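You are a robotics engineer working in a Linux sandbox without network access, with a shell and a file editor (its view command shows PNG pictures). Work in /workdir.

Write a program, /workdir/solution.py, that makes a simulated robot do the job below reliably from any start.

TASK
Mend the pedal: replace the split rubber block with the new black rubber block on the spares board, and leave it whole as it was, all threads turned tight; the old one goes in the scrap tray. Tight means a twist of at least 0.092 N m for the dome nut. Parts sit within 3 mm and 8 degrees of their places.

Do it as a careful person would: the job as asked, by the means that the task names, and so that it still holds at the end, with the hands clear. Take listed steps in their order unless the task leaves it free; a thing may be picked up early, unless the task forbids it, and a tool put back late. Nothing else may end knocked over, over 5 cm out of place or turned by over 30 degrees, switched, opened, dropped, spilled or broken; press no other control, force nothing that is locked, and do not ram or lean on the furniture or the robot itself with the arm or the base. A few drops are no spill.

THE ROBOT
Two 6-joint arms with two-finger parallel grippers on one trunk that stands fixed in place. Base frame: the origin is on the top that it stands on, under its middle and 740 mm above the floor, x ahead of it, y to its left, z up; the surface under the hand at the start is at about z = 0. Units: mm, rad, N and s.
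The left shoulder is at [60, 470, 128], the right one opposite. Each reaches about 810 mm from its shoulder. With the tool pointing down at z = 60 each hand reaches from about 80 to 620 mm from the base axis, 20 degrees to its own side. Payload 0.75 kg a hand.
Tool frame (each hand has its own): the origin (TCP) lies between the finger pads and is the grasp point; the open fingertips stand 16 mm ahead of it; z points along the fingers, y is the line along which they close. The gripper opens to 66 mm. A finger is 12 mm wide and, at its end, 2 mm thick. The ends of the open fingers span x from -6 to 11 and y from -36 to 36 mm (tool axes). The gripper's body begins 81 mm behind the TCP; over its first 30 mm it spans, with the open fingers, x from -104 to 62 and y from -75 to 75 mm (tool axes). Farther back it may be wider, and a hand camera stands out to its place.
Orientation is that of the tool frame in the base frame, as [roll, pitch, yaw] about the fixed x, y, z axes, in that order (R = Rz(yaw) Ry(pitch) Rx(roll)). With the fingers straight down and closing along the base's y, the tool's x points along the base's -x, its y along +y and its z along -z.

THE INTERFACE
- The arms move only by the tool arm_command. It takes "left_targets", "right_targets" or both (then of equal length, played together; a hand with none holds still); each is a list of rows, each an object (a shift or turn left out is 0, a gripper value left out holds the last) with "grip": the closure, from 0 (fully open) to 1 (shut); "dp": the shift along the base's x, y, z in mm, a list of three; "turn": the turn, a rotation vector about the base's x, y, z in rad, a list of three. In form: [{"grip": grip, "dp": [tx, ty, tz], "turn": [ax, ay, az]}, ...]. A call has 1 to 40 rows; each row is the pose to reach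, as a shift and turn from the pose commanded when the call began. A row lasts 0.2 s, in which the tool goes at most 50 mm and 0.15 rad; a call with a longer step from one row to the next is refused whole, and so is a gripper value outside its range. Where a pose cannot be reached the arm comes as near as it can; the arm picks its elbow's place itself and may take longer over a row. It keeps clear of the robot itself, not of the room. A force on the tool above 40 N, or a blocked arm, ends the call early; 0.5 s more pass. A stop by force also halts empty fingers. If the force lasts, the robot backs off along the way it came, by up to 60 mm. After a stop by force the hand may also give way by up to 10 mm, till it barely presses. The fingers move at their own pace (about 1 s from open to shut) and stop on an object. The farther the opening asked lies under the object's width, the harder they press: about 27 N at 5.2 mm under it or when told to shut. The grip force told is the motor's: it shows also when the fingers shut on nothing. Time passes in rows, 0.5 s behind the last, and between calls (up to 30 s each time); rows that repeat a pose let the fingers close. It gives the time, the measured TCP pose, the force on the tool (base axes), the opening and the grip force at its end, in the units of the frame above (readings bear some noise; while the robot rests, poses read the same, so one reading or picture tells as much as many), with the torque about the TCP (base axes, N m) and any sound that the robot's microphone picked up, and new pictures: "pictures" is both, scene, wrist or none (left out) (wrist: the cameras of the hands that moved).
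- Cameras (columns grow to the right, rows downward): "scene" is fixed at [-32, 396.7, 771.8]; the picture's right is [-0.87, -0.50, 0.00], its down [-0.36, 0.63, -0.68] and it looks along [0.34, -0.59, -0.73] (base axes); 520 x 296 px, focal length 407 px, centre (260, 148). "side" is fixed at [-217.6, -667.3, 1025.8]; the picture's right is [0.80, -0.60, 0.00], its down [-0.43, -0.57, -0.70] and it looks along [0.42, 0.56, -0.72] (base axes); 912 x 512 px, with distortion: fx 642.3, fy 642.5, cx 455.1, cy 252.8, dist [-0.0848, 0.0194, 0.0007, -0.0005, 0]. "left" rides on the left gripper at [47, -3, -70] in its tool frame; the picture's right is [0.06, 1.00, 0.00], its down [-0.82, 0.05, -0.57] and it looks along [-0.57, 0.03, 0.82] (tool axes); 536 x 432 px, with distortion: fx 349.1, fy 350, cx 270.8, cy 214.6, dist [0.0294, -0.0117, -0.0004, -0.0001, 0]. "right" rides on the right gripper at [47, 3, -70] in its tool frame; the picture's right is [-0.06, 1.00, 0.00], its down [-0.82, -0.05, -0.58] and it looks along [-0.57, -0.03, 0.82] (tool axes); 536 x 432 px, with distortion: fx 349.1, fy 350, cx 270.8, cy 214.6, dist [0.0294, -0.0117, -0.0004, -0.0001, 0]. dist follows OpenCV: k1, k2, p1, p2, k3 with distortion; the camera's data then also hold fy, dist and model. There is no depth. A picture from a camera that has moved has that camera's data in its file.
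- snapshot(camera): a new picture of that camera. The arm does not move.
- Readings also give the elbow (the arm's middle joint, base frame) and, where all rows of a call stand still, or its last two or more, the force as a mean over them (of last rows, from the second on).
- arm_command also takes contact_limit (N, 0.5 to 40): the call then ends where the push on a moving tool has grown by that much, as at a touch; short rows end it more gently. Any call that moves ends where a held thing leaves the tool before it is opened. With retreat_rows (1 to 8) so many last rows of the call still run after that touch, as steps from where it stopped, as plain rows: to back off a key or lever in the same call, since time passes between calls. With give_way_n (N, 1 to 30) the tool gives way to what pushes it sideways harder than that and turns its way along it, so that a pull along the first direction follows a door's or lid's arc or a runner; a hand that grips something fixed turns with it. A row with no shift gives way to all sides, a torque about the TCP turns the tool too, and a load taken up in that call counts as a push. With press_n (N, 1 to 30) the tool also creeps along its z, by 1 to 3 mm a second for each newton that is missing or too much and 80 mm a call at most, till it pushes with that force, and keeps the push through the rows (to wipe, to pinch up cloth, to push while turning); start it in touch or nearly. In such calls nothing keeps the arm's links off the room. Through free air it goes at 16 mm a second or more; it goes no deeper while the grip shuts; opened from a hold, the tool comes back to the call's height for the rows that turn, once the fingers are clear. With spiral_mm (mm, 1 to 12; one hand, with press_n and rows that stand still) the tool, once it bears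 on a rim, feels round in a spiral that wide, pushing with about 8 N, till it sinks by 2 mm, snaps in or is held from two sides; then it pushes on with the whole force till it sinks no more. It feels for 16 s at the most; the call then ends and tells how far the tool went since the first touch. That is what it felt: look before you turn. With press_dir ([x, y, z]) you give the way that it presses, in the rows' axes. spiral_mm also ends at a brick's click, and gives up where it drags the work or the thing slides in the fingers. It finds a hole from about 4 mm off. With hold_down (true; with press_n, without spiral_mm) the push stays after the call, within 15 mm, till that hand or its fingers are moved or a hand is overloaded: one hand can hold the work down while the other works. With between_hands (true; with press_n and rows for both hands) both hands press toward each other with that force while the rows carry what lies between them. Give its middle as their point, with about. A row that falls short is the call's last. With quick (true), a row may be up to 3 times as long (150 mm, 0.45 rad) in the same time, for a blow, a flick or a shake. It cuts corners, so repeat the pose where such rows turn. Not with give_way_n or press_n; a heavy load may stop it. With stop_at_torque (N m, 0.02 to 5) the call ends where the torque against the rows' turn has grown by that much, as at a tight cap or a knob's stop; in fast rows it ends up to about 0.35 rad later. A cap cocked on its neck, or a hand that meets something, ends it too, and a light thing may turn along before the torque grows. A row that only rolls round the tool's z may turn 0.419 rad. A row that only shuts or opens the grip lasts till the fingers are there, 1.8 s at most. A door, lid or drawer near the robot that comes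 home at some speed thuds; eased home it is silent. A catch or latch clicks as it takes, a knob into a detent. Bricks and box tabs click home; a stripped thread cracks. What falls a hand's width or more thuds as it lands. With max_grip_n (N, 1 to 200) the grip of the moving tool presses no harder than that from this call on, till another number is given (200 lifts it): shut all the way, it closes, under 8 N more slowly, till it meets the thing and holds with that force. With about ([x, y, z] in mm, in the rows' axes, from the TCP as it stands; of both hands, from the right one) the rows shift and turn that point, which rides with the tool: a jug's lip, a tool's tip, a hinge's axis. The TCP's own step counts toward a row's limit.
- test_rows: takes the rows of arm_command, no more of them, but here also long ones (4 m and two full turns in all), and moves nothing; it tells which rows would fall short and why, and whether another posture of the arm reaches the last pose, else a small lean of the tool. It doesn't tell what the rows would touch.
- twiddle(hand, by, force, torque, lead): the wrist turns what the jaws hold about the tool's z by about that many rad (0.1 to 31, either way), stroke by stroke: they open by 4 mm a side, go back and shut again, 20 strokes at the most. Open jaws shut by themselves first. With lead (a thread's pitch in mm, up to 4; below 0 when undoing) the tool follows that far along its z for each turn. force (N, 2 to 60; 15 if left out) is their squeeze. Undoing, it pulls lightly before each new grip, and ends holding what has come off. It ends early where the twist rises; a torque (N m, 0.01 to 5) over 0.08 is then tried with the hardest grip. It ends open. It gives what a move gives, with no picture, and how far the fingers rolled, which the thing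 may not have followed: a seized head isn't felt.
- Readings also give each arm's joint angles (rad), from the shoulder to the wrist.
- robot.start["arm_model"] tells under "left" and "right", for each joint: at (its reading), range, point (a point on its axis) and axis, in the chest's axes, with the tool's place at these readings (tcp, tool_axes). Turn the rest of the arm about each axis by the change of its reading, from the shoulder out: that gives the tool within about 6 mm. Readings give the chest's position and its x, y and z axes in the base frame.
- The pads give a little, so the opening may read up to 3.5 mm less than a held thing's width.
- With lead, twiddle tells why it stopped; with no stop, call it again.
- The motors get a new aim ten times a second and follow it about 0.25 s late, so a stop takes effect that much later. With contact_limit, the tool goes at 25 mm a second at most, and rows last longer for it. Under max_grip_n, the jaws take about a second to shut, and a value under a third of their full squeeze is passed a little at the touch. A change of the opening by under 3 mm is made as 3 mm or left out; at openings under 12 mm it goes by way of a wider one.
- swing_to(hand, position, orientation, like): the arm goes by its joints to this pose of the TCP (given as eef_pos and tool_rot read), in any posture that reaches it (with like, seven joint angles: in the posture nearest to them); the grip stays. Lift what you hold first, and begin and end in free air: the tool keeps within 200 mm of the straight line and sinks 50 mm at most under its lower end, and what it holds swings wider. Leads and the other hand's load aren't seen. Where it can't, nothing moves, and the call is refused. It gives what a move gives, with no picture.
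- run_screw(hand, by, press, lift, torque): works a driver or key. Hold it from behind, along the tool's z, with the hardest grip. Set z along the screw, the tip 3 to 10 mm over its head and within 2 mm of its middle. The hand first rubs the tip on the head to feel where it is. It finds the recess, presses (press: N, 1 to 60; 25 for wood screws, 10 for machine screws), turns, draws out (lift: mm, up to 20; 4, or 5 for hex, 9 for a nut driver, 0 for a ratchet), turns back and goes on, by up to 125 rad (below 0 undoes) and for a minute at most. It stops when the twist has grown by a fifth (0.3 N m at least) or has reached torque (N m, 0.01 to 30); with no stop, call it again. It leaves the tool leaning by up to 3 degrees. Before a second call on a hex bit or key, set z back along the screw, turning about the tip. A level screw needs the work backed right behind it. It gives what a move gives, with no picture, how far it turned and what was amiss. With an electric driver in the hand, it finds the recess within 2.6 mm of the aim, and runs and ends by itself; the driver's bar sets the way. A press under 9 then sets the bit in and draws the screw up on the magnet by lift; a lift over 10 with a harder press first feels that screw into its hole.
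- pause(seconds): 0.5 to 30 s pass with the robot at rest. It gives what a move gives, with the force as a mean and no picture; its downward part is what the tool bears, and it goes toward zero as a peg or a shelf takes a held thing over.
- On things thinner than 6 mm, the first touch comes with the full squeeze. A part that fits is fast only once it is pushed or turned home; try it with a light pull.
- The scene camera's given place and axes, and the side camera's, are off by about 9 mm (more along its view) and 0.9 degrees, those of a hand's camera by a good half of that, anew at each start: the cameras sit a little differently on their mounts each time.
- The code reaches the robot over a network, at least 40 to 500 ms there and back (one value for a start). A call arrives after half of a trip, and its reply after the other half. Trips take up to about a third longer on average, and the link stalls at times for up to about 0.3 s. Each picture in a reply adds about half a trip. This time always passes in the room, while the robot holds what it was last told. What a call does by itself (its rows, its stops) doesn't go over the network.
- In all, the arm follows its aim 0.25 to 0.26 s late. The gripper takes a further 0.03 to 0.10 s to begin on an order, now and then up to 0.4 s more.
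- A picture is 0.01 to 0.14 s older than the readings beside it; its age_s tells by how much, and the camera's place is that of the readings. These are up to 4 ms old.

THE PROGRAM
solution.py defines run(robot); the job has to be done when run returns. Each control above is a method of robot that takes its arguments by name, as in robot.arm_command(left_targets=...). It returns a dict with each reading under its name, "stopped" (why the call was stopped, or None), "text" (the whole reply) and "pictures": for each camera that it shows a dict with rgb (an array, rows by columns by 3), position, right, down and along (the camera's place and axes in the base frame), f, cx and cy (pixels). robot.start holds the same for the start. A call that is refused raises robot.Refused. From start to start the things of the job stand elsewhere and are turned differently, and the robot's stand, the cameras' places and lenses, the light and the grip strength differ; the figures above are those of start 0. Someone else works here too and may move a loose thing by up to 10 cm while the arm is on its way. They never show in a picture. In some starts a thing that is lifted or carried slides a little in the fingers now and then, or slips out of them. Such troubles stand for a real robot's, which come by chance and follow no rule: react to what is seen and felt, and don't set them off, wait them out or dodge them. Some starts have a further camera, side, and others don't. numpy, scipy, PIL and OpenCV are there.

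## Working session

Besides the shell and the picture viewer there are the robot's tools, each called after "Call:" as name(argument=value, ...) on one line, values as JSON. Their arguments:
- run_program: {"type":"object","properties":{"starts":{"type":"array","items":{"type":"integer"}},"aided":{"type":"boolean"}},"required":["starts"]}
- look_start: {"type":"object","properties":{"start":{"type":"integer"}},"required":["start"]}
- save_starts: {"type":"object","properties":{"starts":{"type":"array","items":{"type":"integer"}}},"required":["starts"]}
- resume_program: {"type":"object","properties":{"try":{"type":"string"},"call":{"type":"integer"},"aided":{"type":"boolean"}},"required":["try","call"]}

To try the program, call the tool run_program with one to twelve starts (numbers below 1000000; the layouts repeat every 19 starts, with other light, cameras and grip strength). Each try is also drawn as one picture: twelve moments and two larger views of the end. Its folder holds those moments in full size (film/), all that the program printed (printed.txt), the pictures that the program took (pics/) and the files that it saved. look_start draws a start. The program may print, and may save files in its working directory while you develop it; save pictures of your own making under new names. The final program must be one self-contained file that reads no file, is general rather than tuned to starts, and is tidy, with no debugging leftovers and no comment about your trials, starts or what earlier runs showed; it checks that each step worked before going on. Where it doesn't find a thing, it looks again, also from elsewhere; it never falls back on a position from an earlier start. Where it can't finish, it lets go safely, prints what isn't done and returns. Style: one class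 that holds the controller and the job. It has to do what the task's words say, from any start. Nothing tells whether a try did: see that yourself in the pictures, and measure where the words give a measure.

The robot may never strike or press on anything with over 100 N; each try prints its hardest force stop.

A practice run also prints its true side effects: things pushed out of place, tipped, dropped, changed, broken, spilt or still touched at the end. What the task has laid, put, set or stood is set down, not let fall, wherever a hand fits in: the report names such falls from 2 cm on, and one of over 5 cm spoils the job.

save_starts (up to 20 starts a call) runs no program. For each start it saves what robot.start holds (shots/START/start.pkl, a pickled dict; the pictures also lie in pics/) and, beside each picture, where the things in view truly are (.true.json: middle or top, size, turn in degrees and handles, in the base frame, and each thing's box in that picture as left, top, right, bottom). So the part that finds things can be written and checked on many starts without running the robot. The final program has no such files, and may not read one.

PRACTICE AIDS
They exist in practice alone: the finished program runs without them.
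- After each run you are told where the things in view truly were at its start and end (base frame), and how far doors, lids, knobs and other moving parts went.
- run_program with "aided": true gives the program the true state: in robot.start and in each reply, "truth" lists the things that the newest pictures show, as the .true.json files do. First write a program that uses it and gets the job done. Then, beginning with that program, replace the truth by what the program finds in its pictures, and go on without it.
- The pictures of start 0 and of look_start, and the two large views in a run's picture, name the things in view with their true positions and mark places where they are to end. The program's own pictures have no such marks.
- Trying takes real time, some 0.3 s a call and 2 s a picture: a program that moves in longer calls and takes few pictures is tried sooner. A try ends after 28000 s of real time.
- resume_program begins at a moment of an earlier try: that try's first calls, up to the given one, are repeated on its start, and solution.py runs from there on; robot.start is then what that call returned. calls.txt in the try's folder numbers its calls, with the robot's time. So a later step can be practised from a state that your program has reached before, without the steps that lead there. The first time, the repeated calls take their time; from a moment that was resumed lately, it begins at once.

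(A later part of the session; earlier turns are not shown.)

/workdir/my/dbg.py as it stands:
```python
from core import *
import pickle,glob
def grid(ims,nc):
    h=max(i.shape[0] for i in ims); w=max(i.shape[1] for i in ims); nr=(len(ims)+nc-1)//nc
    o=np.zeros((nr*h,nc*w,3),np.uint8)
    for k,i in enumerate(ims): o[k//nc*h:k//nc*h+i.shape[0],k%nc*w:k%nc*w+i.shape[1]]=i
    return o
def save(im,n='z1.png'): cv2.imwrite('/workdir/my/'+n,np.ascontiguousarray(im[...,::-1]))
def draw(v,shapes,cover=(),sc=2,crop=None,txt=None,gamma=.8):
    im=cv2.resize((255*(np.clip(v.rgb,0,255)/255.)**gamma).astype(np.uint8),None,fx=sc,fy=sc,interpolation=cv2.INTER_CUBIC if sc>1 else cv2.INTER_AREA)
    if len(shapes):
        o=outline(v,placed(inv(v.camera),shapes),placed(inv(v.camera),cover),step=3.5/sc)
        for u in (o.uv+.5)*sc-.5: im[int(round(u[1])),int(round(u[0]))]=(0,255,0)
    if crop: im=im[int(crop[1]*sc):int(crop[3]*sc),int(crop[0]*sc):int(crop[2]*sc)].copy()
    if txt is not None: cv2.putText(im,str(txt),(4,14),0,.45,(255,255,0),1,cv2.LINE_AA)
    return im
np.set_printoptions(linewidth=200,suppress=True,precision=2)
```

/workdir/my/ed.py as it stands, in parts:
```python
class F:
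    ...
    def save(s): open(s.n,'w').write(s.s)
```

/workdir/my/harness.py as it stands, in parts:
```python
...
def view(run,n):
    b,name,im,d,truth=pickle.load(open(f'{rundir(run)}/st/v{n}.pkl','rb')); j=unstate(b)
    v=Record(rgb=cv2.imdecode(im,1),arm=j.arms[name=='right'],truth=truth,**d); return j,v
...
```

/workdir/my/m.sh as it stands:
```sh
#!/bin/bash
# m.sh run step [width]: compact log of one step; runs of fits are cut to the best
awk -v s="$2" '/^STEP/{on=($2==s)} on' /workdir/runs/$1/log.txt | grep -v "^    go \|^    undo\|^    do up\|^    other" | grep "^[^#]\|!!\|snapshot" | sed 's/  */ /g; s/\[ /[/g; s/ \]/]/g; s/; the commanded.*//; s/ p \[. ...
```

Call:
run_program(starts=[200,201,202,203,204,205,206,207,208,209])

```text
start 200: the program ran to its end; ended at 880 s after 389 calls; force stops 0; side effects: none; picture: runs/039_start200/film.png
truly, at the start (base frame, mm): pedal holder middle [165.0, 61.0, 67.0], turned -79.0 degrees; black rubber block middle [159.0, 95.0, 88.0], turned -79.0 degrees; black rubber block middle [108.0, 241.0, 12.0], turned 179.0 degrees; pedal end plate middle [165.0, 61.0, 126.0], turned -79.0 degrees; dome nut middle [159.0, 95.0, 132.0], turned -79.0 degrees; dome nut middle [172.0, 28.0, 132.0], turned -79.0 degrees; split rubber block middle [172.0, 28.0, 88.0], turned -79.0 degrees; scrap tray top [229.0, -129.0, 4.0], turned -77.0 degrees; spares board middle [232.0, 257.0, 16.0], turned -100.0 degrees; folded blue shorts middle [311.0, -410.0, 24.0], turned -89.0 degrees; pedal leaflet middle [487.0, 69.0, 133.0], turned -83.0 degrees; folded blue shorts middle [317.0, -404.0, 8.0], turned -91.0 degrees; folded orange t-shirt middle [310.0, 507.0, 31.0], turned -89.0 degrees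; folded orange t-shirt middle [318.0, 512.0, 10.0], turned -91.0 degrees; orange t-shirt middle [584.0, -305.0, 35.0], its own corners (two of the hem, then the upper outer ends) [[503.0, -300.0, 2.0], [579.0, -282.0, 1.0], [600.0, -403.0, 1.0], [523.0, -232.0, 3.0]], the middle of its top edge [676.0, -357.0, 2.0], 17% lying open; scrap tray middle [229.0, -129.0, 15.0], turned -77.0 degrees
truly, at the end (base frame, mm): pedal holder middle [165.0, 61.0, 67.0], turned -79.0 degrees; black rubber block middle [159.0, 95.0, 88.0], turned -79.0 degrees; black rubber block middle [172.0, 28.0, 88.0], turned 11.0 degrees; pedal end plate middle [252.0, 12.0, 6.0], turned -72.0 degrees; dome nut middle [282.0, 14.0, 8.0], turned -45.0 degrees; dome nut middle [322.0, 75.0, 8.0], turned -90.0 degrees; split rubber block middle [229.0, -130.0, 37.0], turned -123.0 degrees; scrap tray top [229.0, -129.0, 4.0], turned -77.0 degrees; folded blue shorts middle [311.0, -410.0, 24.0], turned -89.0 degrees; folded blue shorts middle [317.0, -404.0, 8.0], turned -91.0 degrees; folded orange t-shirt middle [310.0, 507.0, 31.0], turned -89.0 degrees; folded orange t-shirt middle [318.0, 512.0, 10.0], turned -91.0 degrees; spares board middle [232.0, 257.0, 16.0], turned -100.0 degrees; blue shorts middle [572.0, 466.0, 34.0], its own corners (two of the hem, then the upper outer ends) [[523.0, 475.0, 1.0], [530.0, 356.0, 1.0], [638.0, 344.0, 4.0], [664.0, 493.0, 3.0]], the middle of its top edge [592.0, 388.0, 1.0], 18% lying open; scrap tray middle [229.0, -129.0, 15.0], turned -77.0 degrees; orange t-shirt middle [584.0, -305.0, 35.0], its own corners (two of the hem, then the upper outer ends) [[503.0, -300.0, 2.0], [579.0, -282.0, 1.0], [600.0, -403.0, 1.0], [523.0, -232.0, 3.0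]], the middle of its top edge [676.0, -357.0, 2.0], 17% lying open
Trouble: the left arm was stopped: stopped in row 12 (left hand): the held thing left the tool; the commanded pose is now the measured one.
Trouble: there is no way to take the end plate to its place.
Trouble: there is no way to take the end plate to its place.
Trouble: there is no way to take the end plate to its place.
Trouble: there is no way to take the end plate to its place.
Trouble: there is no way to take the end plate to its place.
Trouble: there is no way to take the end plate to its place.
Trouble: there is no way to take the end plate to its place.
Not done: fit the end plate; fasten the second nut; fasten the first nut.

start 201: the program ran to its end; ended at 918 s after 552 calls; force stops 0; side effects: none; picture: runs/039_start201/film.png
truly, at the start (base frame, mm): pedal holder middle [131.0, 74.0, 67.0], turned -76.0 degrees; black rubber block middle [122.0, 107.0, 88.0], turned -76.0 degrees; black rubber block middle [224.0, 114.0, 12.0], turned -12.0 degrees; pedal end plate middle [131.0, 74.0, 126.0], turned -76.0 degrees; dome nut middle [122.0, 107.0, 132.0], turned -76.0 degrees; dome nut middle [139.0, 41.0, 132.0], turned -76.0 degrees; split rubber block middle [139.0, 41.0, 88.0], turned -76.0 degrees; scrap tray top [219.0, -108.0, 4.0], turned -76.0 degrees; spares board middle [246.0, 258.0, 16.0], turned -91.0 degrees; folded blue shorts middle [311.0, -410.0, 24.0], turned -89.0 degrees; pedal leaflet middle [475.0, 98.0, 133.0], turned -94.0 degrees; folded blue shorts middle [317.0, -404.0, 8.0], turned -91.0 degrees; folded orange t-shirt middle [310.0, 507.0, 31.0], turned -89.0 degrees; folded orange t-shirt middle [318.0, 512.0, 10.0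], turned -91.0 degrees; blue shorts middle [572.0, 466.0, 34.0], its own corners (two of the hem, then the upper outer ends) [[523.0, 475.0, 1.0], [530.0, 356.0, 1.0], [638.0, 344.0, 4.0], [664.0, 493.0, 3.0]], the middle of its top edge [592.0, 388.0, 1.0], 18% lying open; orange t-shirt middle [584.0, -305.0, 35.0], its own corners (two of the hem, then the upper outer ends) [[503.0, -300.0, 2.0], [579.0, -282.0, 1.0], [600.0, -403.0, 1.0], [523.0, -232.0, 3.0]], the middle of its top edge [676.0, -357.0, 2.0], 17% lying open
truly, at the end (base frame, mm): pedal holder middle [131.0, 74.0, 67.0], turned -76.0 degrees; black rubber block middle [122.0, 107.0, 88.0], turned -76.0 degrees; black rubber block middle [138.0, 41.0, 88.0], turned -75.0 degrees; pedal end plate middle [130.0, 74.0, 127.0], turned -76.0 degrees; dome nut middle [122.0, 107.0, 132.0], turned -89.0 degrees; dome nut middle [139.0, 41.0, 132.0], turned -123.0 degrees; split rubber block middle [217.0, -111.0, 37.0], turned -120.0 degrees; scrap tray top [219.0, -108.0, 4.0], turned -76.0 degrees; folded blue shorts middle [311.0, -410.0, 24.0], turned -89.0 degrees; folded orange t-shirt middle [310.0, 507.0, 31.0], turned -89.0 degrees; folded blue shorts middle [317.0, -404.0, 8.0], turned -91.0 degrees; folded orange t-shirt middle [318.0, 512.0, 10.0], turned -91.0 degrees; spares board middle [246.0, 258.0, 16.0], turned -91.0 degrees; blue shorts middle [572.0, 466.0, 34.0], its own corners (two of the hem, then the upper outer ends) [[523.0, 475.0, 1.0], [530.0, 356.0, 1.0], [638.0, 344.0, 4.0], [664.0, 493.0, 3.0]], the middle of its top edge [592.0, 388.0, 1.0], 18% lying open; orange t-shirt middle [584.0, -305.0, 35.0], its own corners (two of the hem, then the upper outer ends) [[503.0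, -300.0, 2.0], [579.0, -282.0, 1.0], [600.0, -403.0, 1.0], [523.0, -232.0, 3.0]], the middle of its top edge [676.0, -357.0, 2.0], 17% lying open; scrap tray middle [219.0, -108.0, 15.0], turned -76.0 degrees
The second dome nut is tight at about 0.30 N m.
The first dome nut is tight at about 0.23 N m.
The pedal is mended.

start 202: the program ran to its end; ended at 1107 s after 553 calls; force stops 0; side effects: none; picture: runs/039_start202/film.png
truly, at the start (base frame, mm): pedal holder middle [334.0, 29.0, 67.0], turned -84.0 degrees; black rubber block middle [330.0, 63.0, 88.0], turned -84.0 degrees; black rubber block middle [213.0, -25.0, 33.0], turned -57.0 degrees; pedal end plate middle [334.0, 29.0, 126.0], turned -84.0 degrees; dome nut middle [330.0, 63.0, 132.0], turned -84.0 degrees; dome nut middle [338.0, -5.0, 132.0], turned -84.0 degrees; split rubber block middle [338.0, -5.0, 88.0], turned -84.0 degrees; scrap tray top [267.0, -164.0, 4.0], turned -108.0 degrees; scrap tray middle [267.0, -164.0, 15.0], turned -108.0 degrees; spares board middle [271.0, 228.0, 16.0], turned -91.0 degrees; pedal leaflet middle [538.0, 46.0, 133.0], turned -92.0 degrees; folded blue shorts middle [361.0, -460.0, 24.0], turned -89.0 degrees; folded blue shorts middle [367.0, -454.0, 8.0], turned -91.0 degrees; folded orange t-shirt middle [360.0, 457.0, 31.0], turned -89.0 degrees; orange t-shirt middle [634.0, -355.0, 35.0], its own corners (two of the hem, then the upper outer ends) [[553.0, -350.0, 2.0], [629.0, -332.0, 1.0], [650.0, -453.0, 1.0], [573.0, -282.0, 3.0]], the middle of its top edge [726.0, -407.0, 2.0], 17% lying open
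truly, at the end (base frame, mm): pedal holder middle [335.0, 29.0, 67.0], turned -84.0 degrees; black rubber block middle [331.0, 63.0, 88.0], turned -84.0 degrees; black rubber block middle [338.0, -5.0, 88.0], turned 95.0 degrees; pedal end plate middle [335.0, 28.0, 126.0], turned -84.0 degrees; dome nut middle [331.0, 62.0, 132.0], turned -137.0 degrees; dome nut middle [338.0, -5.0, 132.0], turned 86.0 degrees; split rubber block middle [267.0, -164.0, 37.0], turned 28.0 degrees; scrap tray top [267.0, -164.0, 4.0], turned -108.0 degrees; folded orange t-shirt middle [360.0, 457.0, 31.0], turned -89.0 degrees; folded blue shorts middle [361.0, -460.0, 24.0], turned -89.0 degrees; folded orange t-shirt middle [368.0, 462.0, 10.0], turned -91.0 degrees; folded blue shorts middle [367.0, -454.0, 8.0], turned -91.0 degrees; spares board middle [271.0, 228.0, 16.0], turned -91.0 degrees; scrap tray middle [267.0, -164.0, 15.0], turned -108.0 degrees; blue shorts middle [622.0, 416.0, 34.0], its own corners (two of the hem, then the upper outer ends) [[573.0, 425.0, 1.0], [580.0, 306.0, 1.0], [688.0, 294.0, 4.0], [714.0, 443.0, 3.0]], the middle of its top edge [642.0, 338.0, 1.0], 18% lying open; orange t-shirt middle [634.0, -355.0, 35.0], its own corners (two of the hem, then the upper outer ends) [[553.0, -350.0, 2.0], [629.0, -332.0, 1.0], [650.0, -453.0, 1.0], [573.0, -282.0, 3.0]], the middle of its top edge [726.0, -407.0, 2.0], 17% lying open
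The second dome nut is tight at about 0.21 N m.
The first dome nut is tight at about 0.19 N m.
The pedal is mended.

start 203: the program ran to its end; ended at 709 s after 359 calls; force stops 0; side effects: none; picture: runs/039_start203/film.png
truly, at the start (base frame, mm): pedal holder middle [315.0, 21.0, 67.0], turned -84.0 degrees; black rubber block middle [312.0, 55.0, 88.0], turned -84.0 degrees; black rubber block middle [218.0, 219.0, 45.0], turned 158.0 degrees; pedal end plate middle [315.0, 21.0, 126.0], turned -84.0 degrees; dome nut middle [312.0, 55.0, 132.0], turned -84.0 degrees; dome nut middle [318.0, -12.0, 132.0], turned -84.0 degrees; split rubber block middle [318.0, -12.0, 88.0], turned -84.0 degrees; scrap tray top [266.0, -179.0, 4.0], turned -108.0 degrees; spares board middle [267.0, 214.0, 16.0], turned -88.0 degrees; scrap tray middle [266.0, -179.0, 15.0], turned -108.0 degrees; pedal leaflet middle [544.0, 11.0, 133.0], turned -104.0 degrees; folded orange t-shirt middle [360.0, 457.0, 31.0], turned -89.0 degrees; folded orange t-shirt middle [368.0, 462.0, 10.0], turned -91.0 degrees
truly, at the end (base frame, mm): pedal holder middle [315.0, 21.0, 67.0], turned -84.0 degrees; black rubber block middle [312.0, 55.0, 88.0], turned -84.0 degrees; black rubber block middle [218.0, 219.0, 45.0], turned 158.0 degrees; pedal end plate middle [158.0, -21.0, 6.0], turned -1.0 degrees; dome nut middle [401.0, 195.0, 8.0], turned 118.0 degrees; dome nut middle [163.0, 42.0, 8.0], turned -91.0 degrees; split rubber block middle [120.0, -99.0, 33.0], turned -1.0 degrees; scrap tray top [266.0, -179.0, 4.0], turned -108.0 degrees; folded orange t-shirt middle [360.0, 457.0, 31.0], turned -89.0 degrees; folded blue shorts middle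 [361.0, -460.0, 24.0], turned -89.0 degrees; folded blue shorts middle [367.0, -454.0, 8.0], turned -91.0 degrees; folded orange t-shirt middle [368.0, 462.0, 10.0], turned -91.0 degrees; spares board middle [267.0, 214.0, 16.0], turned -88.0 degrees; scrap tray middle [266.0, -179.0, 15.0], turned -108.0 degrees; blue shorts middle [622.0, 416.0, 34.0], its own corners (two of the hem, then the upper outer ends) [[573.0, 425.0, 1.0], [580.0, 306.0, 1.0], [688.0, 294.0, 4.0], [714.0, 443.0, 3.0]], the middle of its top edge [642.0, 338.0, 1.0], 18% lying open; orange t-shirt middle [634.0, -355.0, 35.0], its own corners (two of the hem, then the upper outer ends) [[553.0, -350.0, 2.0], [629.0, -332.0, 1.0], [650.0, -453.0, 1.0], [573.0, -282.0, 3.0]], the middle of its top edge [726.0, -407.0, 2.0], 17% lying open
Trouble: the scrap tray is not where it was.
Trouble: the scrap tray is not where it was.
Trouble: the scrap tray is not where it was.
Trouble: the scrap tray is not where it was.
Trouble: the scrap tray is not where it was.
Trouble: the scrap tray is not where it was.
Trouble: the scrap tray is not where it was.
Not done: put the split block in the tray; fit the new block; fit the end plate; fasten the second nut; fasten the first nut.

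start 204: the program ran to its end; ended at 875 s after 497 calls; force stops 0; side effects: none; picture: runs/039_start204/film.png
truly, at the start (base frame, mm): pedal holder middle [277.0, 14.0, 67.0], turned -101.0 degrees; black rubber block middle [283.0, 48.0, 88.0], turned -101.0 degrees; black rubber block middle [300.0, 136.0, 45.0], turned -29.0 degrees; pedal end plate middle [277.0, 14.0, 126.0], turned -101.0 degrees; dome nut middle [283.0, 48.0, 132.0], turned -101.0 degrees; dome nut middle [270.0, -19.0, 132.0], turned -101.0 degrees; split rubber block middle [270.0, -19.0, 88.0], turned -101.0 degrees; scrap tray top [261.0, -185.0, 4.0], turned -94.0 degrees; spares board middle [282.0, 213.0, 16.0], turned -97.0 degrees; scrap tray middle [261.0, -185.0, 15.0], turned -94.0 degrees; pedal leaflet middle [549.0, 46.0, 133.0], turned -101.0 degrees; folded orange t-shirt middle [360.0, 457.0, 31.0], turned -89.0 degrees; folded blue shorts middle [361.0, -460.0, 24.0], turned -89.0 degrees; folded blue shorts middle [367.0, -454.0, 8.0], turned -91.0 degrees; folded orange t-shirt middle [368.0, 462.0, 10.0], turned -91.0 degrees
truly, at the end (base frame, mm): pedal holder middle [277.0, 14.0, 67.0], turned -101.0 degrees; black rubber block middle [283.0, 48.0, 88.0], turned -101.0 degrees; black rubber block middle [270.0, -19.0, 88.0], turned -11.0 degrees; pedal end plate middle [277.0, 14.0, 126.0], turned -101.0 degrees; dome nut middle [283.0, 48.0, 132.0], turned -100.0 degrees; dome nut middle [270.0, -19.0, 132.0], turned -55.0 degrees; split rubber block middle [260.0, -186.0, 37.0], turned -140.0 degrees; scrap tray top [261.0, -185.0, 4.0], turned -94.0 degrees; folded orange t-shirt middle [360.0, 457.0, 31.0], turned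 -89.0 degrees; folded blue shorts middle [361.0, -460.0, 24.0], turned -89.0 degrees; folded blue shorts middle [367.0, -454.0, 8.0], turned -91.0 degrees; folded orange t-shirt middle [368.0, 462.0, 10.0], turned -91.0 degrees; spares board middle [282.0, 213.0, 16.0], turned -97.0 degrees; scrap tray middle [261.0, -185.0, 15.0], turned -94.0 degrees; blue shorts middle [622.0, 416.0, 34.0], its own corners (two of the hem, then the upper outer ends) [[573.0, 425.0, 1.0], [580.0, 306.0, 1.0], [688.0, 294.0, 4.0], [714.0, 443.0, 3.0]], the middle of its top edge [642.0, 338.0, 1.0], 18% lying open; orange t-shirt middle [634.0, -355.0, 35.0], its own corners (two of the hem, then the upper outer ends) [[553.0, -350.0, 2.0], [629.0, -332.0, 1.0], [650.0, -453.0, 1.0], [573.0, -282.0, 3.0]], the middle of its top edge [726.0, -407.0, 2.0], 17% lying open
The second dome nut is tight at about 0.23 N m.
The first dome nut is tight at about 0.21 N m.
The pedal is mended.

start 205: the program ran to its end; ended at 865 s after 498 calls; force stops 0; side effects: none; picture: runs/039_start205/film.png
truly, at the start (base frame, mm): pedal holder middle [282.0, -81.0, 67.0], turned -101.0 degrees; black rubber block middle [289.0, -47.0, 88.0], turned -101.0 degrees; black rubber block middle [299.0, 66.0, 45.0], turned -24.0 degrees; pedal end plate middle [282.0, -81.0, 126.0], turned -101.0 degrees; dome nut middle [289.0, -47.0, 132.0], turned -101.0 degrees; dome nut middle [276.0, -114.0, 132.0], turned -101.0 degrees; split rubber block middle [276.0, -114.0, 88.0], turned -101.0 degrees; scrap tray top [258.0, -265.0, 4.0], turned -84.0 degrees; folded orange t-shirt middle [359.0, 357.0, 31.0], turned -89.0 degrees; scrap tray middle [258.0, -265.0,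 15.0], turned -84.0 degrees; folded orange t-shirt middle [368.0, 362.0, 10.0], turned -91.0 degrees; pedal leaflet middle [526.0, -61.0, 133.0], turned -91.0 degrees; blue shorts middle [622.0, 317.0, 34.0], its own corners (two of the hem, then the upper outer ends) [[573.0, 325.0, 1.0], [580.0, 206.0, 1.0], [687.0, 195.0, 4.0], [713.0, 343.0, 3.0]], the middle of its top edge [642.0, 238.0, 1.0], 18% lying open; inner tube box middle [440.0, 650.0, -48.0], turned -97.0 degrees; folded blue shorts middle [361.0, -560.0, 24.0], turned -89.0 degrees; folded blue shorts middle [367.0, -554.0, 8.0], turned -91.0 degrees
truly, at the end (base frame, mm): pedal holder middle [283.0, -81.0, 67.0], turned -101.0 degrees; black rubber block middle [289.0, -47.0, 88.0], turned -101.0 degrees; black rubber block middle [275.0, -115.0, 88.0], turned -10.0 degrees; pedal end plate middle [282.0, -80.0, 126.0], turned -101.0 degrees; dome nut middle [289.0, -47.0, 132.0], turned -157.0 degrees; dome nut middle [276.0, -114.0, 132.0], turned -45.0 degrees; split rubber block middle [257.0, -266.0, 37.0], turned -129.0 degrees; scrap tray top [258.0, -265.0, 4.0], turned -84.0 degrees; folded orange t-shirt middle [359.0, 357.0, 31.0], turned -89.0 degrees; folded orange t-shirt middle [368.0, 362.0, 10.0], turned -91.0 degrees; folded blue shorts middle [361.0, -560.0, 24.0], turned -89.0 degrees; scrap tray middle [258.0, -265.0, 15.0], turned -84.0 degrees; folded blue shorts middle [367.0, -554.0, 8.0], turned -91.0 degrees; spares board middle [267.0, 117.0, 16.0], turned -75.0 degrees; blue shorts middle [622.0, 317.0, 34.0], its own corners (two of the hem, then the upper outer ends) [[573.0, 325.0, 1.0], [580.0, 206.0, 1.0], [687.0, 195.0, 4.0], [713.0, 343.0, 3.0]], the middle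 of its top edge [642.0, 238.0, 1.0], 18% lying open; orange t-shirt middle [634.0, -455.0, 35.0], its own corners (two of the hem, then the upper outer ends) [[554.0, -450.0, 2.0], [629.0, -432.0, 1.0], [651.0, -553.0, 1.0], [573.0, -382.0, 3.0]], the middle of its top edge [726.0, -507.0, 2.0], 17% lying open
Trouble: the second dome nut is not where it was.
The second dome nut is tight at about 0.16 N m.
The first dome nut is tight at about 0.21 N m.
The pedal is mended.

start 206: the program ran to its end; ended at 1274 s after 628 calls; force stops 0; side effects: none; picture: runs/039_start206/film.png
truly, at the start (base frame, mm): pedal holder middle [139.0, 115.0, 67.0], turned -120.0 degrees; black rubber block middle [157.0, 144.0, 88.0], turned -120.0 degrees; black rubber block middle [322.0, 344.0, 33.0], turned -40.0 degrees; pedal end plate middle [139.0, 115.0, 126.0], turned -120.0 degrees; dome nut middle [157.0, 144.0, 132.0], turned -120.0 degrees; dome nut middle [122.0, 85.0, 132.0], turned -120.0 degrees; split rubber block middle [122.0, 85.0, 88.0], turned -120.0 degrees; scrap tray top [196.0, -78.0, 4.0], turned -78.0 degrees; spares board middle [220.0, 308.0, 16.0], turned -90.0 degrees; folded blue shorts middle [311.0, -360.0, 24.0], turned -89.0 degrees; folded orange t-shirt middle [310.0, 557.0, 31.0], turned -89.0 degrees; folded blue shorts middle [317.0, -354.0, 8.0], turned -91.0 degrees; folded orange t-shirt middle [318.0, 562.0, 10.0], turned -91.0 degrees; pedal leaflet middle [479.0, 105.0, 133.0], turned -84.0 degrees; blue shorts middle [572.0, 516.0, 34.0], its own corners (two of the hem, then the upper outer ends) [[523.0, 525.0, 1.0], [530.0, 406.0, 1.0], [638.0, 394.0, 4.0], [664.0, 543.0, 3.0]], the middle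 of its top edge [592.0, 438.0, 1.0], 18% lying open
truly, at the end (base frame, mm): pedal holder middle [139.0, 115.0, 67.0], turned -120.0 degrees; black rubber block middle [157.0, 144.0, 88.0], turned -121.0 degrees; black rubber block middle [122.0, 85.0, 88.0], turned 150.0 degrees; pedal end plate middle [139.0, 114.0, 126.0], turned -121.0 degrees; dome nut middle [157.0, 144.0, 132.0], turned -155.0 degrees; dome nut middle [276.0, 454.0, 8.0], turned 86.0 degrees; split rubber block middle [194.0, -76.0, 37.0], turned 102.0 degrees; scrap tray top [196.0, -78.0, 4.0], turned -78.0 degrees; folded blue shorts middle [311.0, -360.0, 24.0], turned -89.0 degrees; folded blue shorts middle [317.0, -354.0, 8.0], turned -91.0 degrees; folded orange t-shirt middle [309.0, 558.0, 31.0], turned -89.0 degrees; spares board middle [220.0, 308.0, 16.0], turned -90.0 degrees; folded orange t-shirt middle [318.0, 562.0, 10.0], turned -91.0 degrees; blue shorts middle [572.0, 516.0, 34.0], its own corners (two of the hem, then the upper outer ends) [[523.0, 525.0, 1.0], [530.0, 406.0, 1.0], [638.0, 394.0, 4.0], [664.0, 543.0, 3.0]], the middle of its top edge [592.0, 438.0, 1.0], 18% lying open; orange t-shirt middle [584.0, -255.0, 35.0], its own corners (two of the hem, then the upper outer ends) [[503.0, -250.0, 2.0], [579.0, -232.0, 1.0], [600.0, -353.0, 1.0], [523.0, -182.0, 3.0]], the middle of its top edge [676.0, -307.0, 2.0], 17% lying open; pedal leaflet middle [479.0, 105.0, 133.0], turned -84.0 degrees
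Trouble: the split block is not where it was put.
The second dome nut is tight at about 0.29 N m.
Trouble: the left arm was stopped: stopped in row 11 (left hand): the held thing left the tool; the commanded pose is now the measured one.
Trouble: the first dome nut is not to be seen.
Trouble: the left hand has no free way.
Trouble: the first dome nut is not to be seen.
Trouble: the first dome nut is not to be seen.
Trouble: the left hand has no free way.
Trouble: the left hand has no free way.
Not done: fasten the first nut.

start 207: the program ran to its end; ended at 1114 s after 526 calls; force stops 0; side effects: none; picture: runs/039_start207/film.png
truly, at the start (base frame, mm): pedal holder middle [348.0, 9.0, 67.0], turned -79.0 degrees; black rubber block middle [342.0, 43.0, 88.0], turned -79.0 degrees; black rubber block middle [282.0, 145.0, 45.0], turned 86.0 degrees; pedal end plate middle [348.0, 9.0, 126.0], turned -79.0 degrees; dome nut middle [342.0, 43.0, 132.0], turned -79.0 degrees; dome nut middle [354.0, -24.0, 132.0], turned -79.0 degrees; split rubber block middle [354.0, -24.0, 88.0], turned -79.0 degrees; scrap tray top [263.0, -171.0, 4.0], turned -104.0 degrees; scrap tray middle [263.0, -171.0, 15.0], turned -104.0 degrees; spares board middle [282.0, 221.0, 16.0], turned -97.0 degrees; pedal leaflet middle [554.0, -2.0, 133.0], turned -91.0 degrees; folded blue shorts middle [361.0, -460.0, 24.0], turned -89.0 degrees; folded blue shorts middle [367.0, -454.0, 8.0], turned -91.0 degrees
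truly, at the end (base frame, mm): pedal holder middle [348.0, 8.0, 67.0], turned -80.0 degrees; black rubber block middle [343.0, 41.0, 88.0], turned -81.0 degrees; black rubber block middle [354.0, -25.0, 88.0], turned -80.0 degrees; pedal end plate middle [348.0, 7.0, 126.0], turned -81.0 degrees; dome nut middle [343.0, 41.0, 132.0], turned -20.0 degrees; dome nut middle [354.0, -26.0, 132.0], turned -134.0 degrees; split rubber block middle [263.0, -172.0, 37.0], turned 32.0 degrees; scrap tray top [263.0, -171.0, 4.0], turned -104.0 degrees; folded orange t-shirt middle [359.0, 457.0, 31.0], turned -89.0 degrees; folded blue shorts middle [361.0, -460.0, 24.0], turned -89.0 degrees; folded blue shorts middle [367.0, -454.0, 8.0], turned -91.0 degrees; folded orange t-shirt middle [368.0, 462.0, 10.0], turned -91.0 degrees; spares board middle [282.0, 221.0, 16.0], turned -97.0 degrees; scrap tray middle [263.0, -171.0, 15.0], turned -104.0 degrees; blue shorts middle [622.0, 417.0, 34.0], its own corners (two of the hem, then the upper outer ends) [[573.0, 425.0, 1.0], [580.0, 306.0, 1.0], [687.0, 295.0, 4.0], [713.0, 443.0, 3.0]], the middle of its top edge [642.0, 338.0, 1.0], 18% lying open; orange t-shirt middle [634.0, -355.0, 35.0], its own corners (two of the hem, then the upper outer ends) [[553.0, -350.0, 2.0], [629.0, -332.0, 1.0], [650.0, -453.0, 1.0], [573.0, -282.0, 3.0]], the middle of its top edge [726.0, -407.0, 2.0], 17% lying open
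The second dome nut is tight at about 0.27 N m.
Trouble: the first dome nut is not where it was.
The first dome nut is tight at about 0.17 N m.
The pedal is mended.

start 208: the program ran to its end; ended at 987 s after 524 calls; force stops 0; side effects: none; picture: runs/039_start208/film.png
truly, at the start (base frame, mm): pedal holder middle [360.0, 34.0, 67.0], turned -87.0 degrees; black rubber block middle [358.0, 68.0, 88.0], turned -87.0 degrees; black rubber block middle [315.0, 190.0, 45.0], turned -128.0 degrees; pedal end plate middle [360.0, 34.0, 126.0], turned -87.0 degrees; dome nut middle [358.0, 68.0, 132.0], turned -87.0 degrees; dome nut middle [362.0, 0.0, 132.0], turned -87.0 degrees; split rubber block middle [362.0, 0.0, 88.0], turned -87.0 degrees; scrap tray top [245.0, -137.0, 4.0], turned -92.0 degrees; scrap tray middle [245.0, -137.0, 15.0], turned -92.0 degrees; spares board middle [268.0, 223.0, 16.0], turned -84.0 degrees; pedal leaflet middle [542.0, 20.0, 133.0], turned -89.0 degrees; folded orange t-shirt middle [360.0, 457.0, 31.0], turned -89.0 degrees; folded orange t-shirt middle [368.0, 462.0, 10.0], turned -91.0 degrees
truly, at the end (base frame, mm): pedal holder middle [360.0, 33.0, 67.0], turned -87.0 degrees; black rubber block middle [359.0, 67.0, 88.0], turned -87.0 degrees; black rubber block middle [362.0, 0.0, 88.0], turned 93.0 degrees; pedal end plate middle [360.0, 33.0, 126.0], turned -87.0 degrees; dome nut middle [358.0, 67.0, 132.0], turned -62.0 degrees; dome nut middle [362.0, -1.0, 132.0], turned -179.0 degrees; split rubber block middle [243.0, -137.0, 37.0], turned 44.0 degrees; scrap tray top [245.0, -136.0, 4.0], turned -92.0 degrees; folded orange t-shirt middle [360.0, 457.0, 31.0],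 turned -89.0 degrees; folded blue shorts middle [361.0, -460.0, 24.0], turned -89.0 degrees; folded blue shorts middle [367.0, -454.0, 8.0], turned -91.0 degrees; folded orange t-shirt middle [368.0, 462.0, 10.0], turned -91.0 degrees; spares board middle [268.0, 223.0, 16.0], turned -84.0 degrees; scrap tray middle [245.0, -136.0, 15.0], turned -92.0 degrees; orange t-shirt middle [634.0, -355.0, 35.0], its own corners (two of the hem, then the upper outer ends) [[553.0, -350.0, 2.0], [629.0, -332.0, 1.0], [650.0, -453.0, 1.0], [573.0, -282.0, 3.0]], the middle of its top edge [726.0, -407.0, 2.0], 17% lying open; blue shorts middle [622.0, 416.0, 34.0], its own corners (two of the hem, then the upper outer ends) [[573.0, 425.0, 1.0], [580.0, 306.0, 1.0], [688.0, 294.0, 4.0], [714.0, 443.0, 3.0]], the middle of its top edge [642.0, 338.0, 1.0], 18% lying open
The second dome nut is tight at about 0.16 N m.
The first dome nut is tight at about 0.18 N m.
The pedal is mended.

start 209: the program ran to its end; ended at 1010 s after 536 calls; force stops 0; side effects: none; picture: runs/039_start209/film.png
truly, at the start (base frame, mm): pedal holder middle [328.0, 15.0, 67.0], turned -75.0 degrees; black rubber block middle [319.0, 48.0, 88.0], turned -75.0 degrees; black rubber block middle [365.0, 123.0, 33.0], turned -129.0 degrees; pedal end plate middle [328.0, 15.0, 126.0], turned -75.0 degrees; dome nut middle [319.0, 48.0, 132.0], turned -75.0 degrees; dome nut middle [337.0, -18.0, 132.0], turned -75.0 degrees; split rubber block middle [337.0, -18.0, 88.0], turned -75.0 degrees; scrap tray top [281.0, -191.0, 4.0], turned -92.0 degrees; scrap tray middle [281.0, -191.0, 15.0], turned -92.0 degrees; spares board middle [252.0, 207.0, 16.0], turned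 -88.0 degrees; pedal leaflet middle [537.0, -6.0, 133.0], turned -87.0 degrees; folded blue shorts middle [361.0, -460.0, 24.0], turned -89.0 degrees; folded blue shorts middle [367.0, -454.0, 8.0], turned -91.0 degrees; folded orange t-shirt middle [359.0, 457.0, 31.0], turned -89.0 degrees; folded orange t-shirt middle [368.0, 462.0, 10.0], turned -91.0 degrees
truly, at the end (base frame, mm): pedal holder middle [328.0, 15.0, 67.0], turned -75.0 degrees; black rubber block middle [319.0, 48.0, 88.0], turned -75.0 degrees; black rubber block middle [338.0, -18.0, 88.0], turned -76.0 degrees; pedal end plate middle [329.0, 15.0, 126.0], turned -74.0 degrees; dome nut middle [319.0, 48.0, 132.0], turned 172.0 degrees; dome nut middle [337.0, -18.0, 132.0], turned 34.0 degrees; split rubber block middle [279.0, -193.0, 37.0], turned 44.0 degrees; scrap tray top [281.0, -191.0, 4.0], turned -92.0 degrees; folded orange t-shirt middle [359.0, 457.0, 31.0], turned -89.0 degrees; folded blue shorts middle [361.0, -460.0, 24.0], turned -89.0 degrees; folded blue shorts middle [367.0, -454.0, 8.0], turned -91.0 degrees; folded orange t-shirt middle [368.0, 462.0, 10.0], turned -91.0 degrees; spares board middle [252.0, 207.0, 16.0], turned -88.0 degrees; scrap tray middle [281.0, -191.0, 15.0], turned -92.0 degrees; blue shorts middle [622.0, 417.0, 34.0], its own corners (two of the hem, then the upper outer ends) [[573.0, 425.0, 1.0], [580.0, 306.0, 1.0], [687.0, 295.0, 4.0], [713.0, 443.0, 3.0]], the middle of its top edge [642.0, 338.0, 1.0], 18% lying open; orange t-shirt middle [634.0, -355.0, 35.0], its own corners (two of the hem, then the upper outer ends) [[553.0, -350.0, 2.0], [629.0, -332.0, 1.0], [650.0, -453.0, 1.0], [573.0, -282.0, 3.0]], the middle of its top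 edge [726.0, -407.0, 2.0], 17% lying open
The second dome nut is tight at about 0.16 N m.
The first dome nut is tight at about 0.16 N m.
The pedal is mended.
```

```bash
cd /workdir/my; ./m.sh 039_start200 8 150 | head -50; echo; ./m.sh 039_start203 1; ./m.sh 039_start203 6 150 | head -50
```

```text
STEP 8 put_on ['end plate'] after call 316 t 708.5
 TROUBLE there is no way to take the end plate to its place
#324:'left'}#326:'left'} match 0.81 1.03 [249.15 16.09 0.] 1.0
 match 0.8 1.03 [249.12 17.27 10.7] -1.0
 fit end plate 0.68 133 0.9 [0.11 0.25 0.03 -0.02 0.03 0.03] 1.0 /3
#328:'left'} fit end plate 0.68 216 0.88 [-0.05 -0.32 0.34 0.05 -0.07 -0.09] 1.0 /2
 TROUBLE there is no way to take the end plate to its place
#336:'left'}#338:'left'} match 0.83 1.03 [250.28 15.83 0.] 1.0
 match 0.82 1.03 [250.1 16.91 10.7] -1.0
 fit end plate 0.7 156 0.9 [0.49 0.28 -0.26 0.02 -0.01 0.04] 1.0 /3
#340:'left'} fit end plate 0.68 208 0.88 [-0.47 -0.87 0.52 0.05 -0.06 0.06] 1.0 /2
 TROUBLE there is no way to take the end plate to its place
#348:'left'}#350:'left'} match 0.9 0.75 [394.41 -193.94 0.] 1.0
 match 0.82 1.02 [250.54 15.45 0.] 1.0
 match 0.82 0.73 [395.91 -187.27 10.7] -1.0
 match 0.8 1.02 [250.09 15.91 10.7] -1.0
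 fit end plate 0.72 195 0.9 [0.27 0.29 -0.16 0.02 -0.09 0.25] 1.0 /3
#352:'left'} fit end plate 0.69 238 0.87 [-0.36 0.04 0.47 0.03 -0.05 -0.23] 1.0 /2
 TROUBLE there is no way to take the end plate to its place
#360:'left'}#362:'left'} match 0.82 1.03 [250. 15.81 0.] 1.0
 match 0.81 1.02 [249.53 16.76 10.7] -1.0
 match 0.64 0.99 [393.64 -233.47 10.7] -1.0
 match 0.64 1.02 [398.74 -240.56 0.] 1.0
 fit end plate 0.68 159 0.9 [0.09 0.29 -0.14 -0.01 0.01 0.35] 1.0 /3
#364:'left'} fit end plate 0.69 248 0.87 [-0.09 0.08 0.1 0. 0.01 -0.33] 1.0 /2
 TROUBLE there is no way to take the end plate to its place
#372:'left'}#374:'left'} match 0.8 1.02 [248.68 16.06 0.] 1.0
 match 0.75 0.97 [248.15 19.65 10.7] -1.0
 fit end plate 0.64 210 0.83 [0.08 -0.35 0.06 -0.07 0.01 -0.22] 1.0 /3
#376:'left'} fit end plate 0.63 221 0.8 [-0.51 -0.18 -0.39 -0.01 -0.06 0.13] 1.0 /2
 TROUBLE there is no way to take the end plate to its place
#384:'left'}#386:'left'} match 0.82 1.02 [248.66 16.79 0.] 1.0
 match 0.78 1.01 [248.75 19.11 10.7] -1.0
 fit end plate 0.67 168 0.85 [0.32 0.49 -0.45 -0.02 0.03 -0.46] 1.0 /3
#388:'left'} fit end plate 0.64 222 0.82 [-0.05 -0.4 -0.43 0.06 -0.11 0.28] 1.0 /2
 TROUBLE there is no way to take the end plate to its place

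STEP 1 find ['scrap tray'] after call 56 t 128.1
#58:'right'} match 0.95 0.9 [267.61 -176.46 0.] 1.0
 fit scrap tray 0.46 238 0.97 [1.67 1.02 -2.17 -0.61 0.12 0.48] 1.0
STEP 6 scrap ['split block'] after call 207 t 405.1
 grasp split block right [0. -0. 0.] [0. 0. 24.2]
#211:'right'} pedal 0.6 448 [0.5 -0.77 -0.8 -0.1 0.08 0.3]
#215:'right'} pedal 0.58 509 [-0.79 -0.09 -0. 0.06 -0.11 -0.]
#220:'right'} pedal 0.53 554 [0.33 0.1 0.04 -0.05 0.08 0.02]
#225:'right'} load 0.58 131 [-0.04 -0.13 -0.75 -0.2 -2.28 0.04]
 fit scrap tray 0.52 152 0.69 [0.1 -2.73 -1.86 0.29 -0.29 -0.36] 1.0
 hover [-1.21 2.61 17.11 1.23 -2.11 0.24]
#230:'right'} load 0.57 130 [-0.28 -0.05 -0.12 0.07 -1.52 0.03]
 fit scrap tray 0.66 139 0.25 [-0.95 -1.07 -0.84 0.03 0.29 -0.54] 1.0
 TROUBLE the scrap tray is not where it was
#238:'left'}#240:'left'} match 0.78 1.0 [260.17 -182.88 0.] 1.0
 fit scrap tray 0.52 264 0.8 [-2.44 -1.67 -2.34 -0.33 0.22 -0.91] 1.0 /2
#244:'right'} load 0.58 130 [0.05 0.09 -0.09 -0.03 -0.04 0.04]
 fit scrap tray 0.52 187 0.88 [2.42 1.5 -1.95 0.22 -0.42 0.76] 1.0
 hover [-2.32 -2.16 15.78 -0.07 -0.06 -1.28]
#249:'right'} load 0.59 130 [-0.01 0.01 0.03 -0.01 -0. 0.01]
 fit scrap tray 0.61 137 0.23 [-0.21 0.75 -1.59 -0.08 -0.53 -0.18] 1.0
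 TROUBLE the scrap tray is not where it was
#257:'left'}#259:'left'} match 0.87 0.86 [272.7 -184.69 0.] 1.0
 fit scrap tray 0.63 265 0.83 [-0.27 -1.51 -0.65 0.07 0.38 -0.88] 1.0 /2
#263:'right'} load 0.57 130 [0.01 0.08 -0.05 -0.11 -0.01 -0.04]
 fit scrap tray 0.53 184 0.88 [0.38 1.92 -1.99 0.22 -0.31 0.9] 1.0
 hover [-1.14 -2.06 15.97 0.06 0.15 -1.12]
#265:'right'} load 0.58 130 [-0.01 0.01 0.02 -0.05 -0. -0.03]
 fit scrap tray 0.59 138 0.23 [-0.43 0.08 -1.52 -0.08 -0.54 -0.25] 1.0
 TROUBLE the scrap tray is not where it was
#273:'left'}#275:'left'} match 0.84 0.93 [272.1 -187.19 0.] 1.0
 fit scrap tray 0.58 249 0.83 [0.48 -3.48 -2.27 -0.51 -0.07 -0.67] 1.0 /2
#282:'right'} load 0.57 130 [0.04 0.09 -0.06 -0.15 -0.01 -0.06]
 fit scrap tray 0.54 180 0.88 [-0.32 3.51 -1.95 0.34 -0.37 0.8] 1.0
 hover [0.23 -2.89 15.09 0.29 0.35 -0.96]
#287:'right'} load 0.58 130 [0. 0.02 -0.02 -0.07 -0.04 -0.03]
 fit scrap tray 0.61 140 0.23 [-0.59 0.11 -1.54 -0.06 -0.52 -0.35] 1.0
 TROUBLE the scrap tray is not where it was
#295:'left'}#297:'left'} match 0.91 0.95 [264.38 -189.76 0.] 1.0
 fit scrap tray 0.43 257 0.86 [-3.17 -2.79 -0.81 0.32 -0. -1.14] 1.0 /2
#302:'right'} load 0.57 130 [-0.08 0.02 0.09 -0.05 0.1 -0.07]
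 fit scrap tray 0.52 190 0.89 [2.94 2.59 -1.81 0.2 -0.37 0.99] 1.0
 hover [-3.93 -4.2 16.81 -0.23 0.03 -0.94]
#306:'right'} load 0.57 130 [0.1 0.03 -0.11 -0.03 -0.11 -0.02]
 fit scrap tray 0.6 132 0.21 [-0.42 0.43 -1.5 -0.07 -0.56 -0.15] 1.0
 TROUBLE the scrap tray is not where it was
#314:'left'}#316:'left'} match 0.89 1.01 [265.84 -190.89 0.] 1.0
 fit scrap tray 0.57 260 0.83 [-2.7 -2.18 -1.67 -0.14 0.35 -0.75] 1.0 /2
#321:'right'} load 0.58 130 [-0.08 0.01 0.06 0.01 0.08 -0.01]
 fit scrap tray 0.52 188 0.88 [2.55 2.1 -2.15 0.21 -0.33 0.8] 1.0
 hover [-1.91 -2.81 18.19 -0.28 -0.01 -0.81]
#326:'right'} load 0.58 130 [0.08 0.01 -0.08 0.02 -0.1 -0.03]
 fit scrap tray 0.59 142 0.23 [-0.26 0.55 -1.63 -0.09 -0.51 -0.18] 1.0
```

```bash
cd /workdir/my; ./m.sh 039_start206 10 150 | head -70; cat pv.py t14.py
```

```text
STEP 10 fasten ['first'] after call 409 t 792.8
#411:'left'} match 0.68 1.01 [253.63 75.85 6.] 0.0
 match 0.64 0.89 [259.91 79.76 0.] 1.0
 match 0.63 0.87 [258.35 82.53 15.5] -1.0
 fit first 0.55 39 0.71 [0.44 -0.35 0.03 -0. 0. 0.1] 1.0 /4
#413:'left'} fit first 0.02 74 0.0 [0.72 -1.62 -0.01 -0. 0. -1.] 1.0 /24
#416:'left'}#418:'left'}#420:'left'}#422:'left'}#426:'right'}#428:'right'}#430:'right'}#432:'right'}#435:'left'} match 0.66 1.01 [311.76 12.17 6.] 0.0
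 match 0.63 0.88 [317.2 17.01 0.] 1.0
 match 0.62 0.85 [315.7 19.37 15.5] -1.0
 fit first 0.53 48 0.72 [1.09 -1.49 0.11 -0.01 -0. 1.29] 1.0 /4
#437:'left'} fit first 0.57 69 0.75 [-0.41 0.59 0.35 -0.02 -0.01 3.19] 1.0 /24
 grasp first left [0. -0. 0.] [0. 0. 19.2]
#441:'left'} fit first 0.58 71 0.69 [-0.98 0.47 0.04 -0.02 -0.02 -0.44] 1.0
#444:'left'} fit first 0.49 84 0.72 [0.44 0.03 0.19 -0. -0.01 0.17] 1.0
#449:'left'} fit first 0.47 106 0.73 [-0.19 0.23 0.7 -0.03 -0.04 0.71] 1.0
#453 arm l r34 t 884.5 Tz 0.01 w 0.0 g 26.1 q6 -1.742 !! heard: thud / stopped in row 11 (left hand): the held thing left the tool
 TROUBLE the left arm was stopped: stopped in row 11 (left hand): the held thing left the tool
#460:'left'}#462:'left'} match 0.37 0.96 [275.18 235.86 18.] 0.0
 match 0.35 0.93 [276.59 298.34 18.] 0.0
 fit first 0.16 36 0.26 [2.75 -1.59 0.05 0. 0. 0.6] 0.0 /2
#465:'left'}#467:'left'}#469:'left'}#471:'left'}#475:'right'}#477:'right'}#479:'right'}#481:'right'}#484:'left'} match 0.32 1.05 [262.4 239.5 18.] 0.0
 fit first 0.01 33 0.0 [0.75 -3.51 0.04 0. 0. 0.05] -0.0 /2
#486:'left'}#489:'right'} TROUBLE the first is not to be seen
#498:'left'}#500:'left'} fit first 0.0 0 0.0 [0. 0. 0. 0. 0. 0.] 1.0
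#503:'left'}#505:'left'}#507:'left'}#509:'left'}#513:'right'}#515:'right'}#517:'right'}#519:'right'} TROUBLE the left hand has no free way
#527:'left'}#529:'left'} fit first 0.0 0 0.0 [0. 0. 0. 0. 0. 0.] 1.0
#532:'left'}#534:'left'}#536:'left'}#538:'left'}#542:'right'}#544:'right'}#546:'right'}#548:'right'}#550:'right'} TROUBLE the first is not to be seen
#559:'left'}#561:'left'} match 0.4 0.96 [265.35 233.5 18.] 0.0
 match 0.39 0.95 [268.67 294.78 18.] 0.0
 match 0.34 0.94 [268.74 237.61 12.] 1.0
 match 0.33 0.95 [265.91 245.96 27.5] -1.0
 match 0.32 0.94 [270.25 298.79 12.] 1.0
 match 0.31 0.93 [267.12 305.3 27.5] -1.0
 fit first 0.25 37 0.34 [3.03 1.28 0. -0. 0. 4.66] -1.0 /4
#564:'left'}#566:'left'}#568:'left'}#570:'left'}#574:'right'}#576:'right'}#578:'right'}#580:'right'}#583:'left'} fit first 0.0 0 0.0 [0. 0. 0. 0. 0. 0
#585:'left'} TROUBLE the first is not to be seen
#593:'left'} TROUBLE the left hand has no free way
#600:'left'}#602:'left'} match 0.36 0.98 [274. 237.49 18.] 0.0
 match 0.35 0.99 [275.95 300.21 18.] 0.0
 fit first 0.23 36 0.28 [0.73 0.39 0.02 -0. 0. -3.71] 0.0 /2
#605:'left'}#607:'left'}#609:'left'}#611:'left'}#615:'right'}#617:'right'}#619:'right'}#621:'right'}#624:'left'} match 0.33 0.67 [440.52 474.35 0.] 1.
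 fit first 0.0 0 0.0 [0. 0. 0. 0. 0. 0.] 1.0
#627:'right'} TROUBLE the left hand has no free way
# pv.py run a b [ncol]: montage of the program's pictures number a..b (by order)
from dbg import *
import sys
fs=sorted(glob.glob(f'/workdir/runs/{sys.argv[1]}/pics/*.png'))
if len(sys.argv)==2: print(' '.join(f"{i}:{f.split('/')[-1][:-4]}" for i,f in enumerate(fs))); sys.exit()
idx=[int(a) for a in sys.argv[2].split(',')] if ',' in sys.argv[2] else range(*map(int,sys.argv[2].split(':')))
sc=float(sys.argv[4]) if len(sys.argv)>4 else .6
ims=[]
for i in idx:
    im=cv2.resize(cv2.imread(fs[i])[...,::-1],None,fx=sc,fy=sc,interpolation=cv2.INTER_AREA).copy(); cv2.putText(im,f"{i} {fs[i].split('/')[-1][:-4]}",(4,14),0,.45,(255,255,0),1,cv2.LINE_AA); ims.append(im)
save(grid(ims,int(sys.argv[3]) if len(sys.argv)>3 else 5))
from harness import *
import sys
ims=[]
for a in sys.argv[1:]:
    run,ns=a.split(':')
    for n in map(int,ns.split(',')):
        j,v=view(run,n); j.note=lambda *a:None
        if v.arm.load:
            try: j.see_load(v)
            except RuntimeError: pass
        sh=[s for t in j.things if t.on and (t.hold is not None or t is j.holder) for s in placed(j.where(t),t.shape)]
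        ims.append(draw(v,sh,j.fingers_in(v),sc=1,txt=n))
save(grid(ims,3))
```

```bash
cd /workdir/my; grep "^#45[0-9]" ../runs/039_start206/log.txt | cut -c1-150; ./m.sh 039_start200 5 150 | head -30; cat > t40.py <<'EOF'
from harness import *
import sys
ims=[]
for a in sys.argv[1:]:
    run,ns=a.split(':')
    for n in map(int,ns.split(',')):
        j,v=view(run,n)
        ims.append(draw(v,[],sc=.75,txt=f'{run[-3:]} {n}',gamma=1))
save(grid(ims,4))
EOF
python t40.py 039_start203:225,230 039_start200:326,328 039_start206:413,462,465,467,469,471,500,624
```

```text
#450 arm l r1  t 870.0 p [316.6, 32.6, 17.9] F [1.1, -1.5, 0.5] Tz 0.0 w 11.1 g 33.0 q6 0.021 
#451 arm l r5  t 871.7 p [316.3, 31.8, 40.8] F [1.3, -2.8, -0.7] Tz 0.01 w 11.1 g 33.4 q6 0.023 
#452 arm l r40  t 881.4 p [276.4, 404.5, 306.5] F [0.6, -0.4, 0.1] Tz 0.02 w 11.1 g 33.0 q6 -0.764 
#453 arm l r34  t 884.5 p [274.2, 404.9, 306.3] F [-0.3, -0.5, -1.4] Tz 0.01 w 0.0 g 26.1 q6 -1.742 !! heard: thud / stopped in row 11 (left hand): th
#454 pause {'seconds': 0.5}
#455 arm l r1  t 887.1 p [274.2, 404.9, 306.5] F [-0.4, 0.2, -0.8] Tz 0.02 w 22.0 g 0.0 q6 -1.742 
#456 swi l r0  t 888.0 p [274.2, 404.9, 306.5] F [0.1, -0.2, 0.5] Tz 0.0 w 22.0 g 0.0 q6 -1.742 
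#457 arm r r1  t 888.9 p [296.3, -400.1, 301.5] F [0.1, 0.1, 0.1] Tz 0.01 w 66.0 g 0.0 q6 0.009 
#458 swi r r0  t 889.8 p [296.3, -400.1, 301.4] F [0.9, -0.7, 1.0] Tz 0.04 w 66.0 g 0.1 q6 0.009 
#459 arm l r22  t 896.1 p [148.3, 212.5, 246.5] F [0.6, -1.5, 2.7] Tz 0.01 w 66.0 g 0.1 q6 -0.414 
STEP 5 take_off ['end plate'] after call 187 t 441.7
 grasp end plate left [0. -0. 0.] [0. 0. 19.2]
#191:'left'} pedal 0.68 362 [0.5 -0.21 1.4 0.05 0.06 0.14]
#193:'left'} pedal 0.66 386 [-0.59 0.13 -0.27 0.15 -0.03 -0.14]
#198:'left'} pedal 0.68 433 [0.21 0.93 -0.54 0.05 0.09 0.02]
#202 arm l r28 t 474.2 Tz -0.02 w 0.0 g 20.6 q6 -0.037 !! heard: thud / stopped in row 12 (left hand): the held thing left the tool
 TROUBLE the left arm was stopped: stopped in row 12 (left hand): the held thing left the tool
#209:'left'}#212:'right'} match 0.54 0.81 [260.7 6.26 0.] 1.0
 match 0.51 0.82 [257.85 2.36 10.7] -1.0
 fit end plate 0.37 125 0.68 [-4.14 1.27 0.07 -0.01 -0.02 17.65] 1.0 /3
#216:'left'}#218:'left'}#220:'left'}#222:'left'}#226:'right'}#228:'right'}#230:'right'}#232:'right'}#235:'left'} match 0.7 0.93 [245.31 19.73 0.] 1.0
 match 0.67 0.87 [244.39 26.07 10.7] -1.0
 fit end plate 0.64 163 0.73 [4.69 -4.53 -0.47 -0. -0.05 1.87] 1.0 /3
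#237:'left'} fit end plate 0.68 213 0.87 [0.47 0.23 0.41 0.03 -0.06 -0.] 1.0
```

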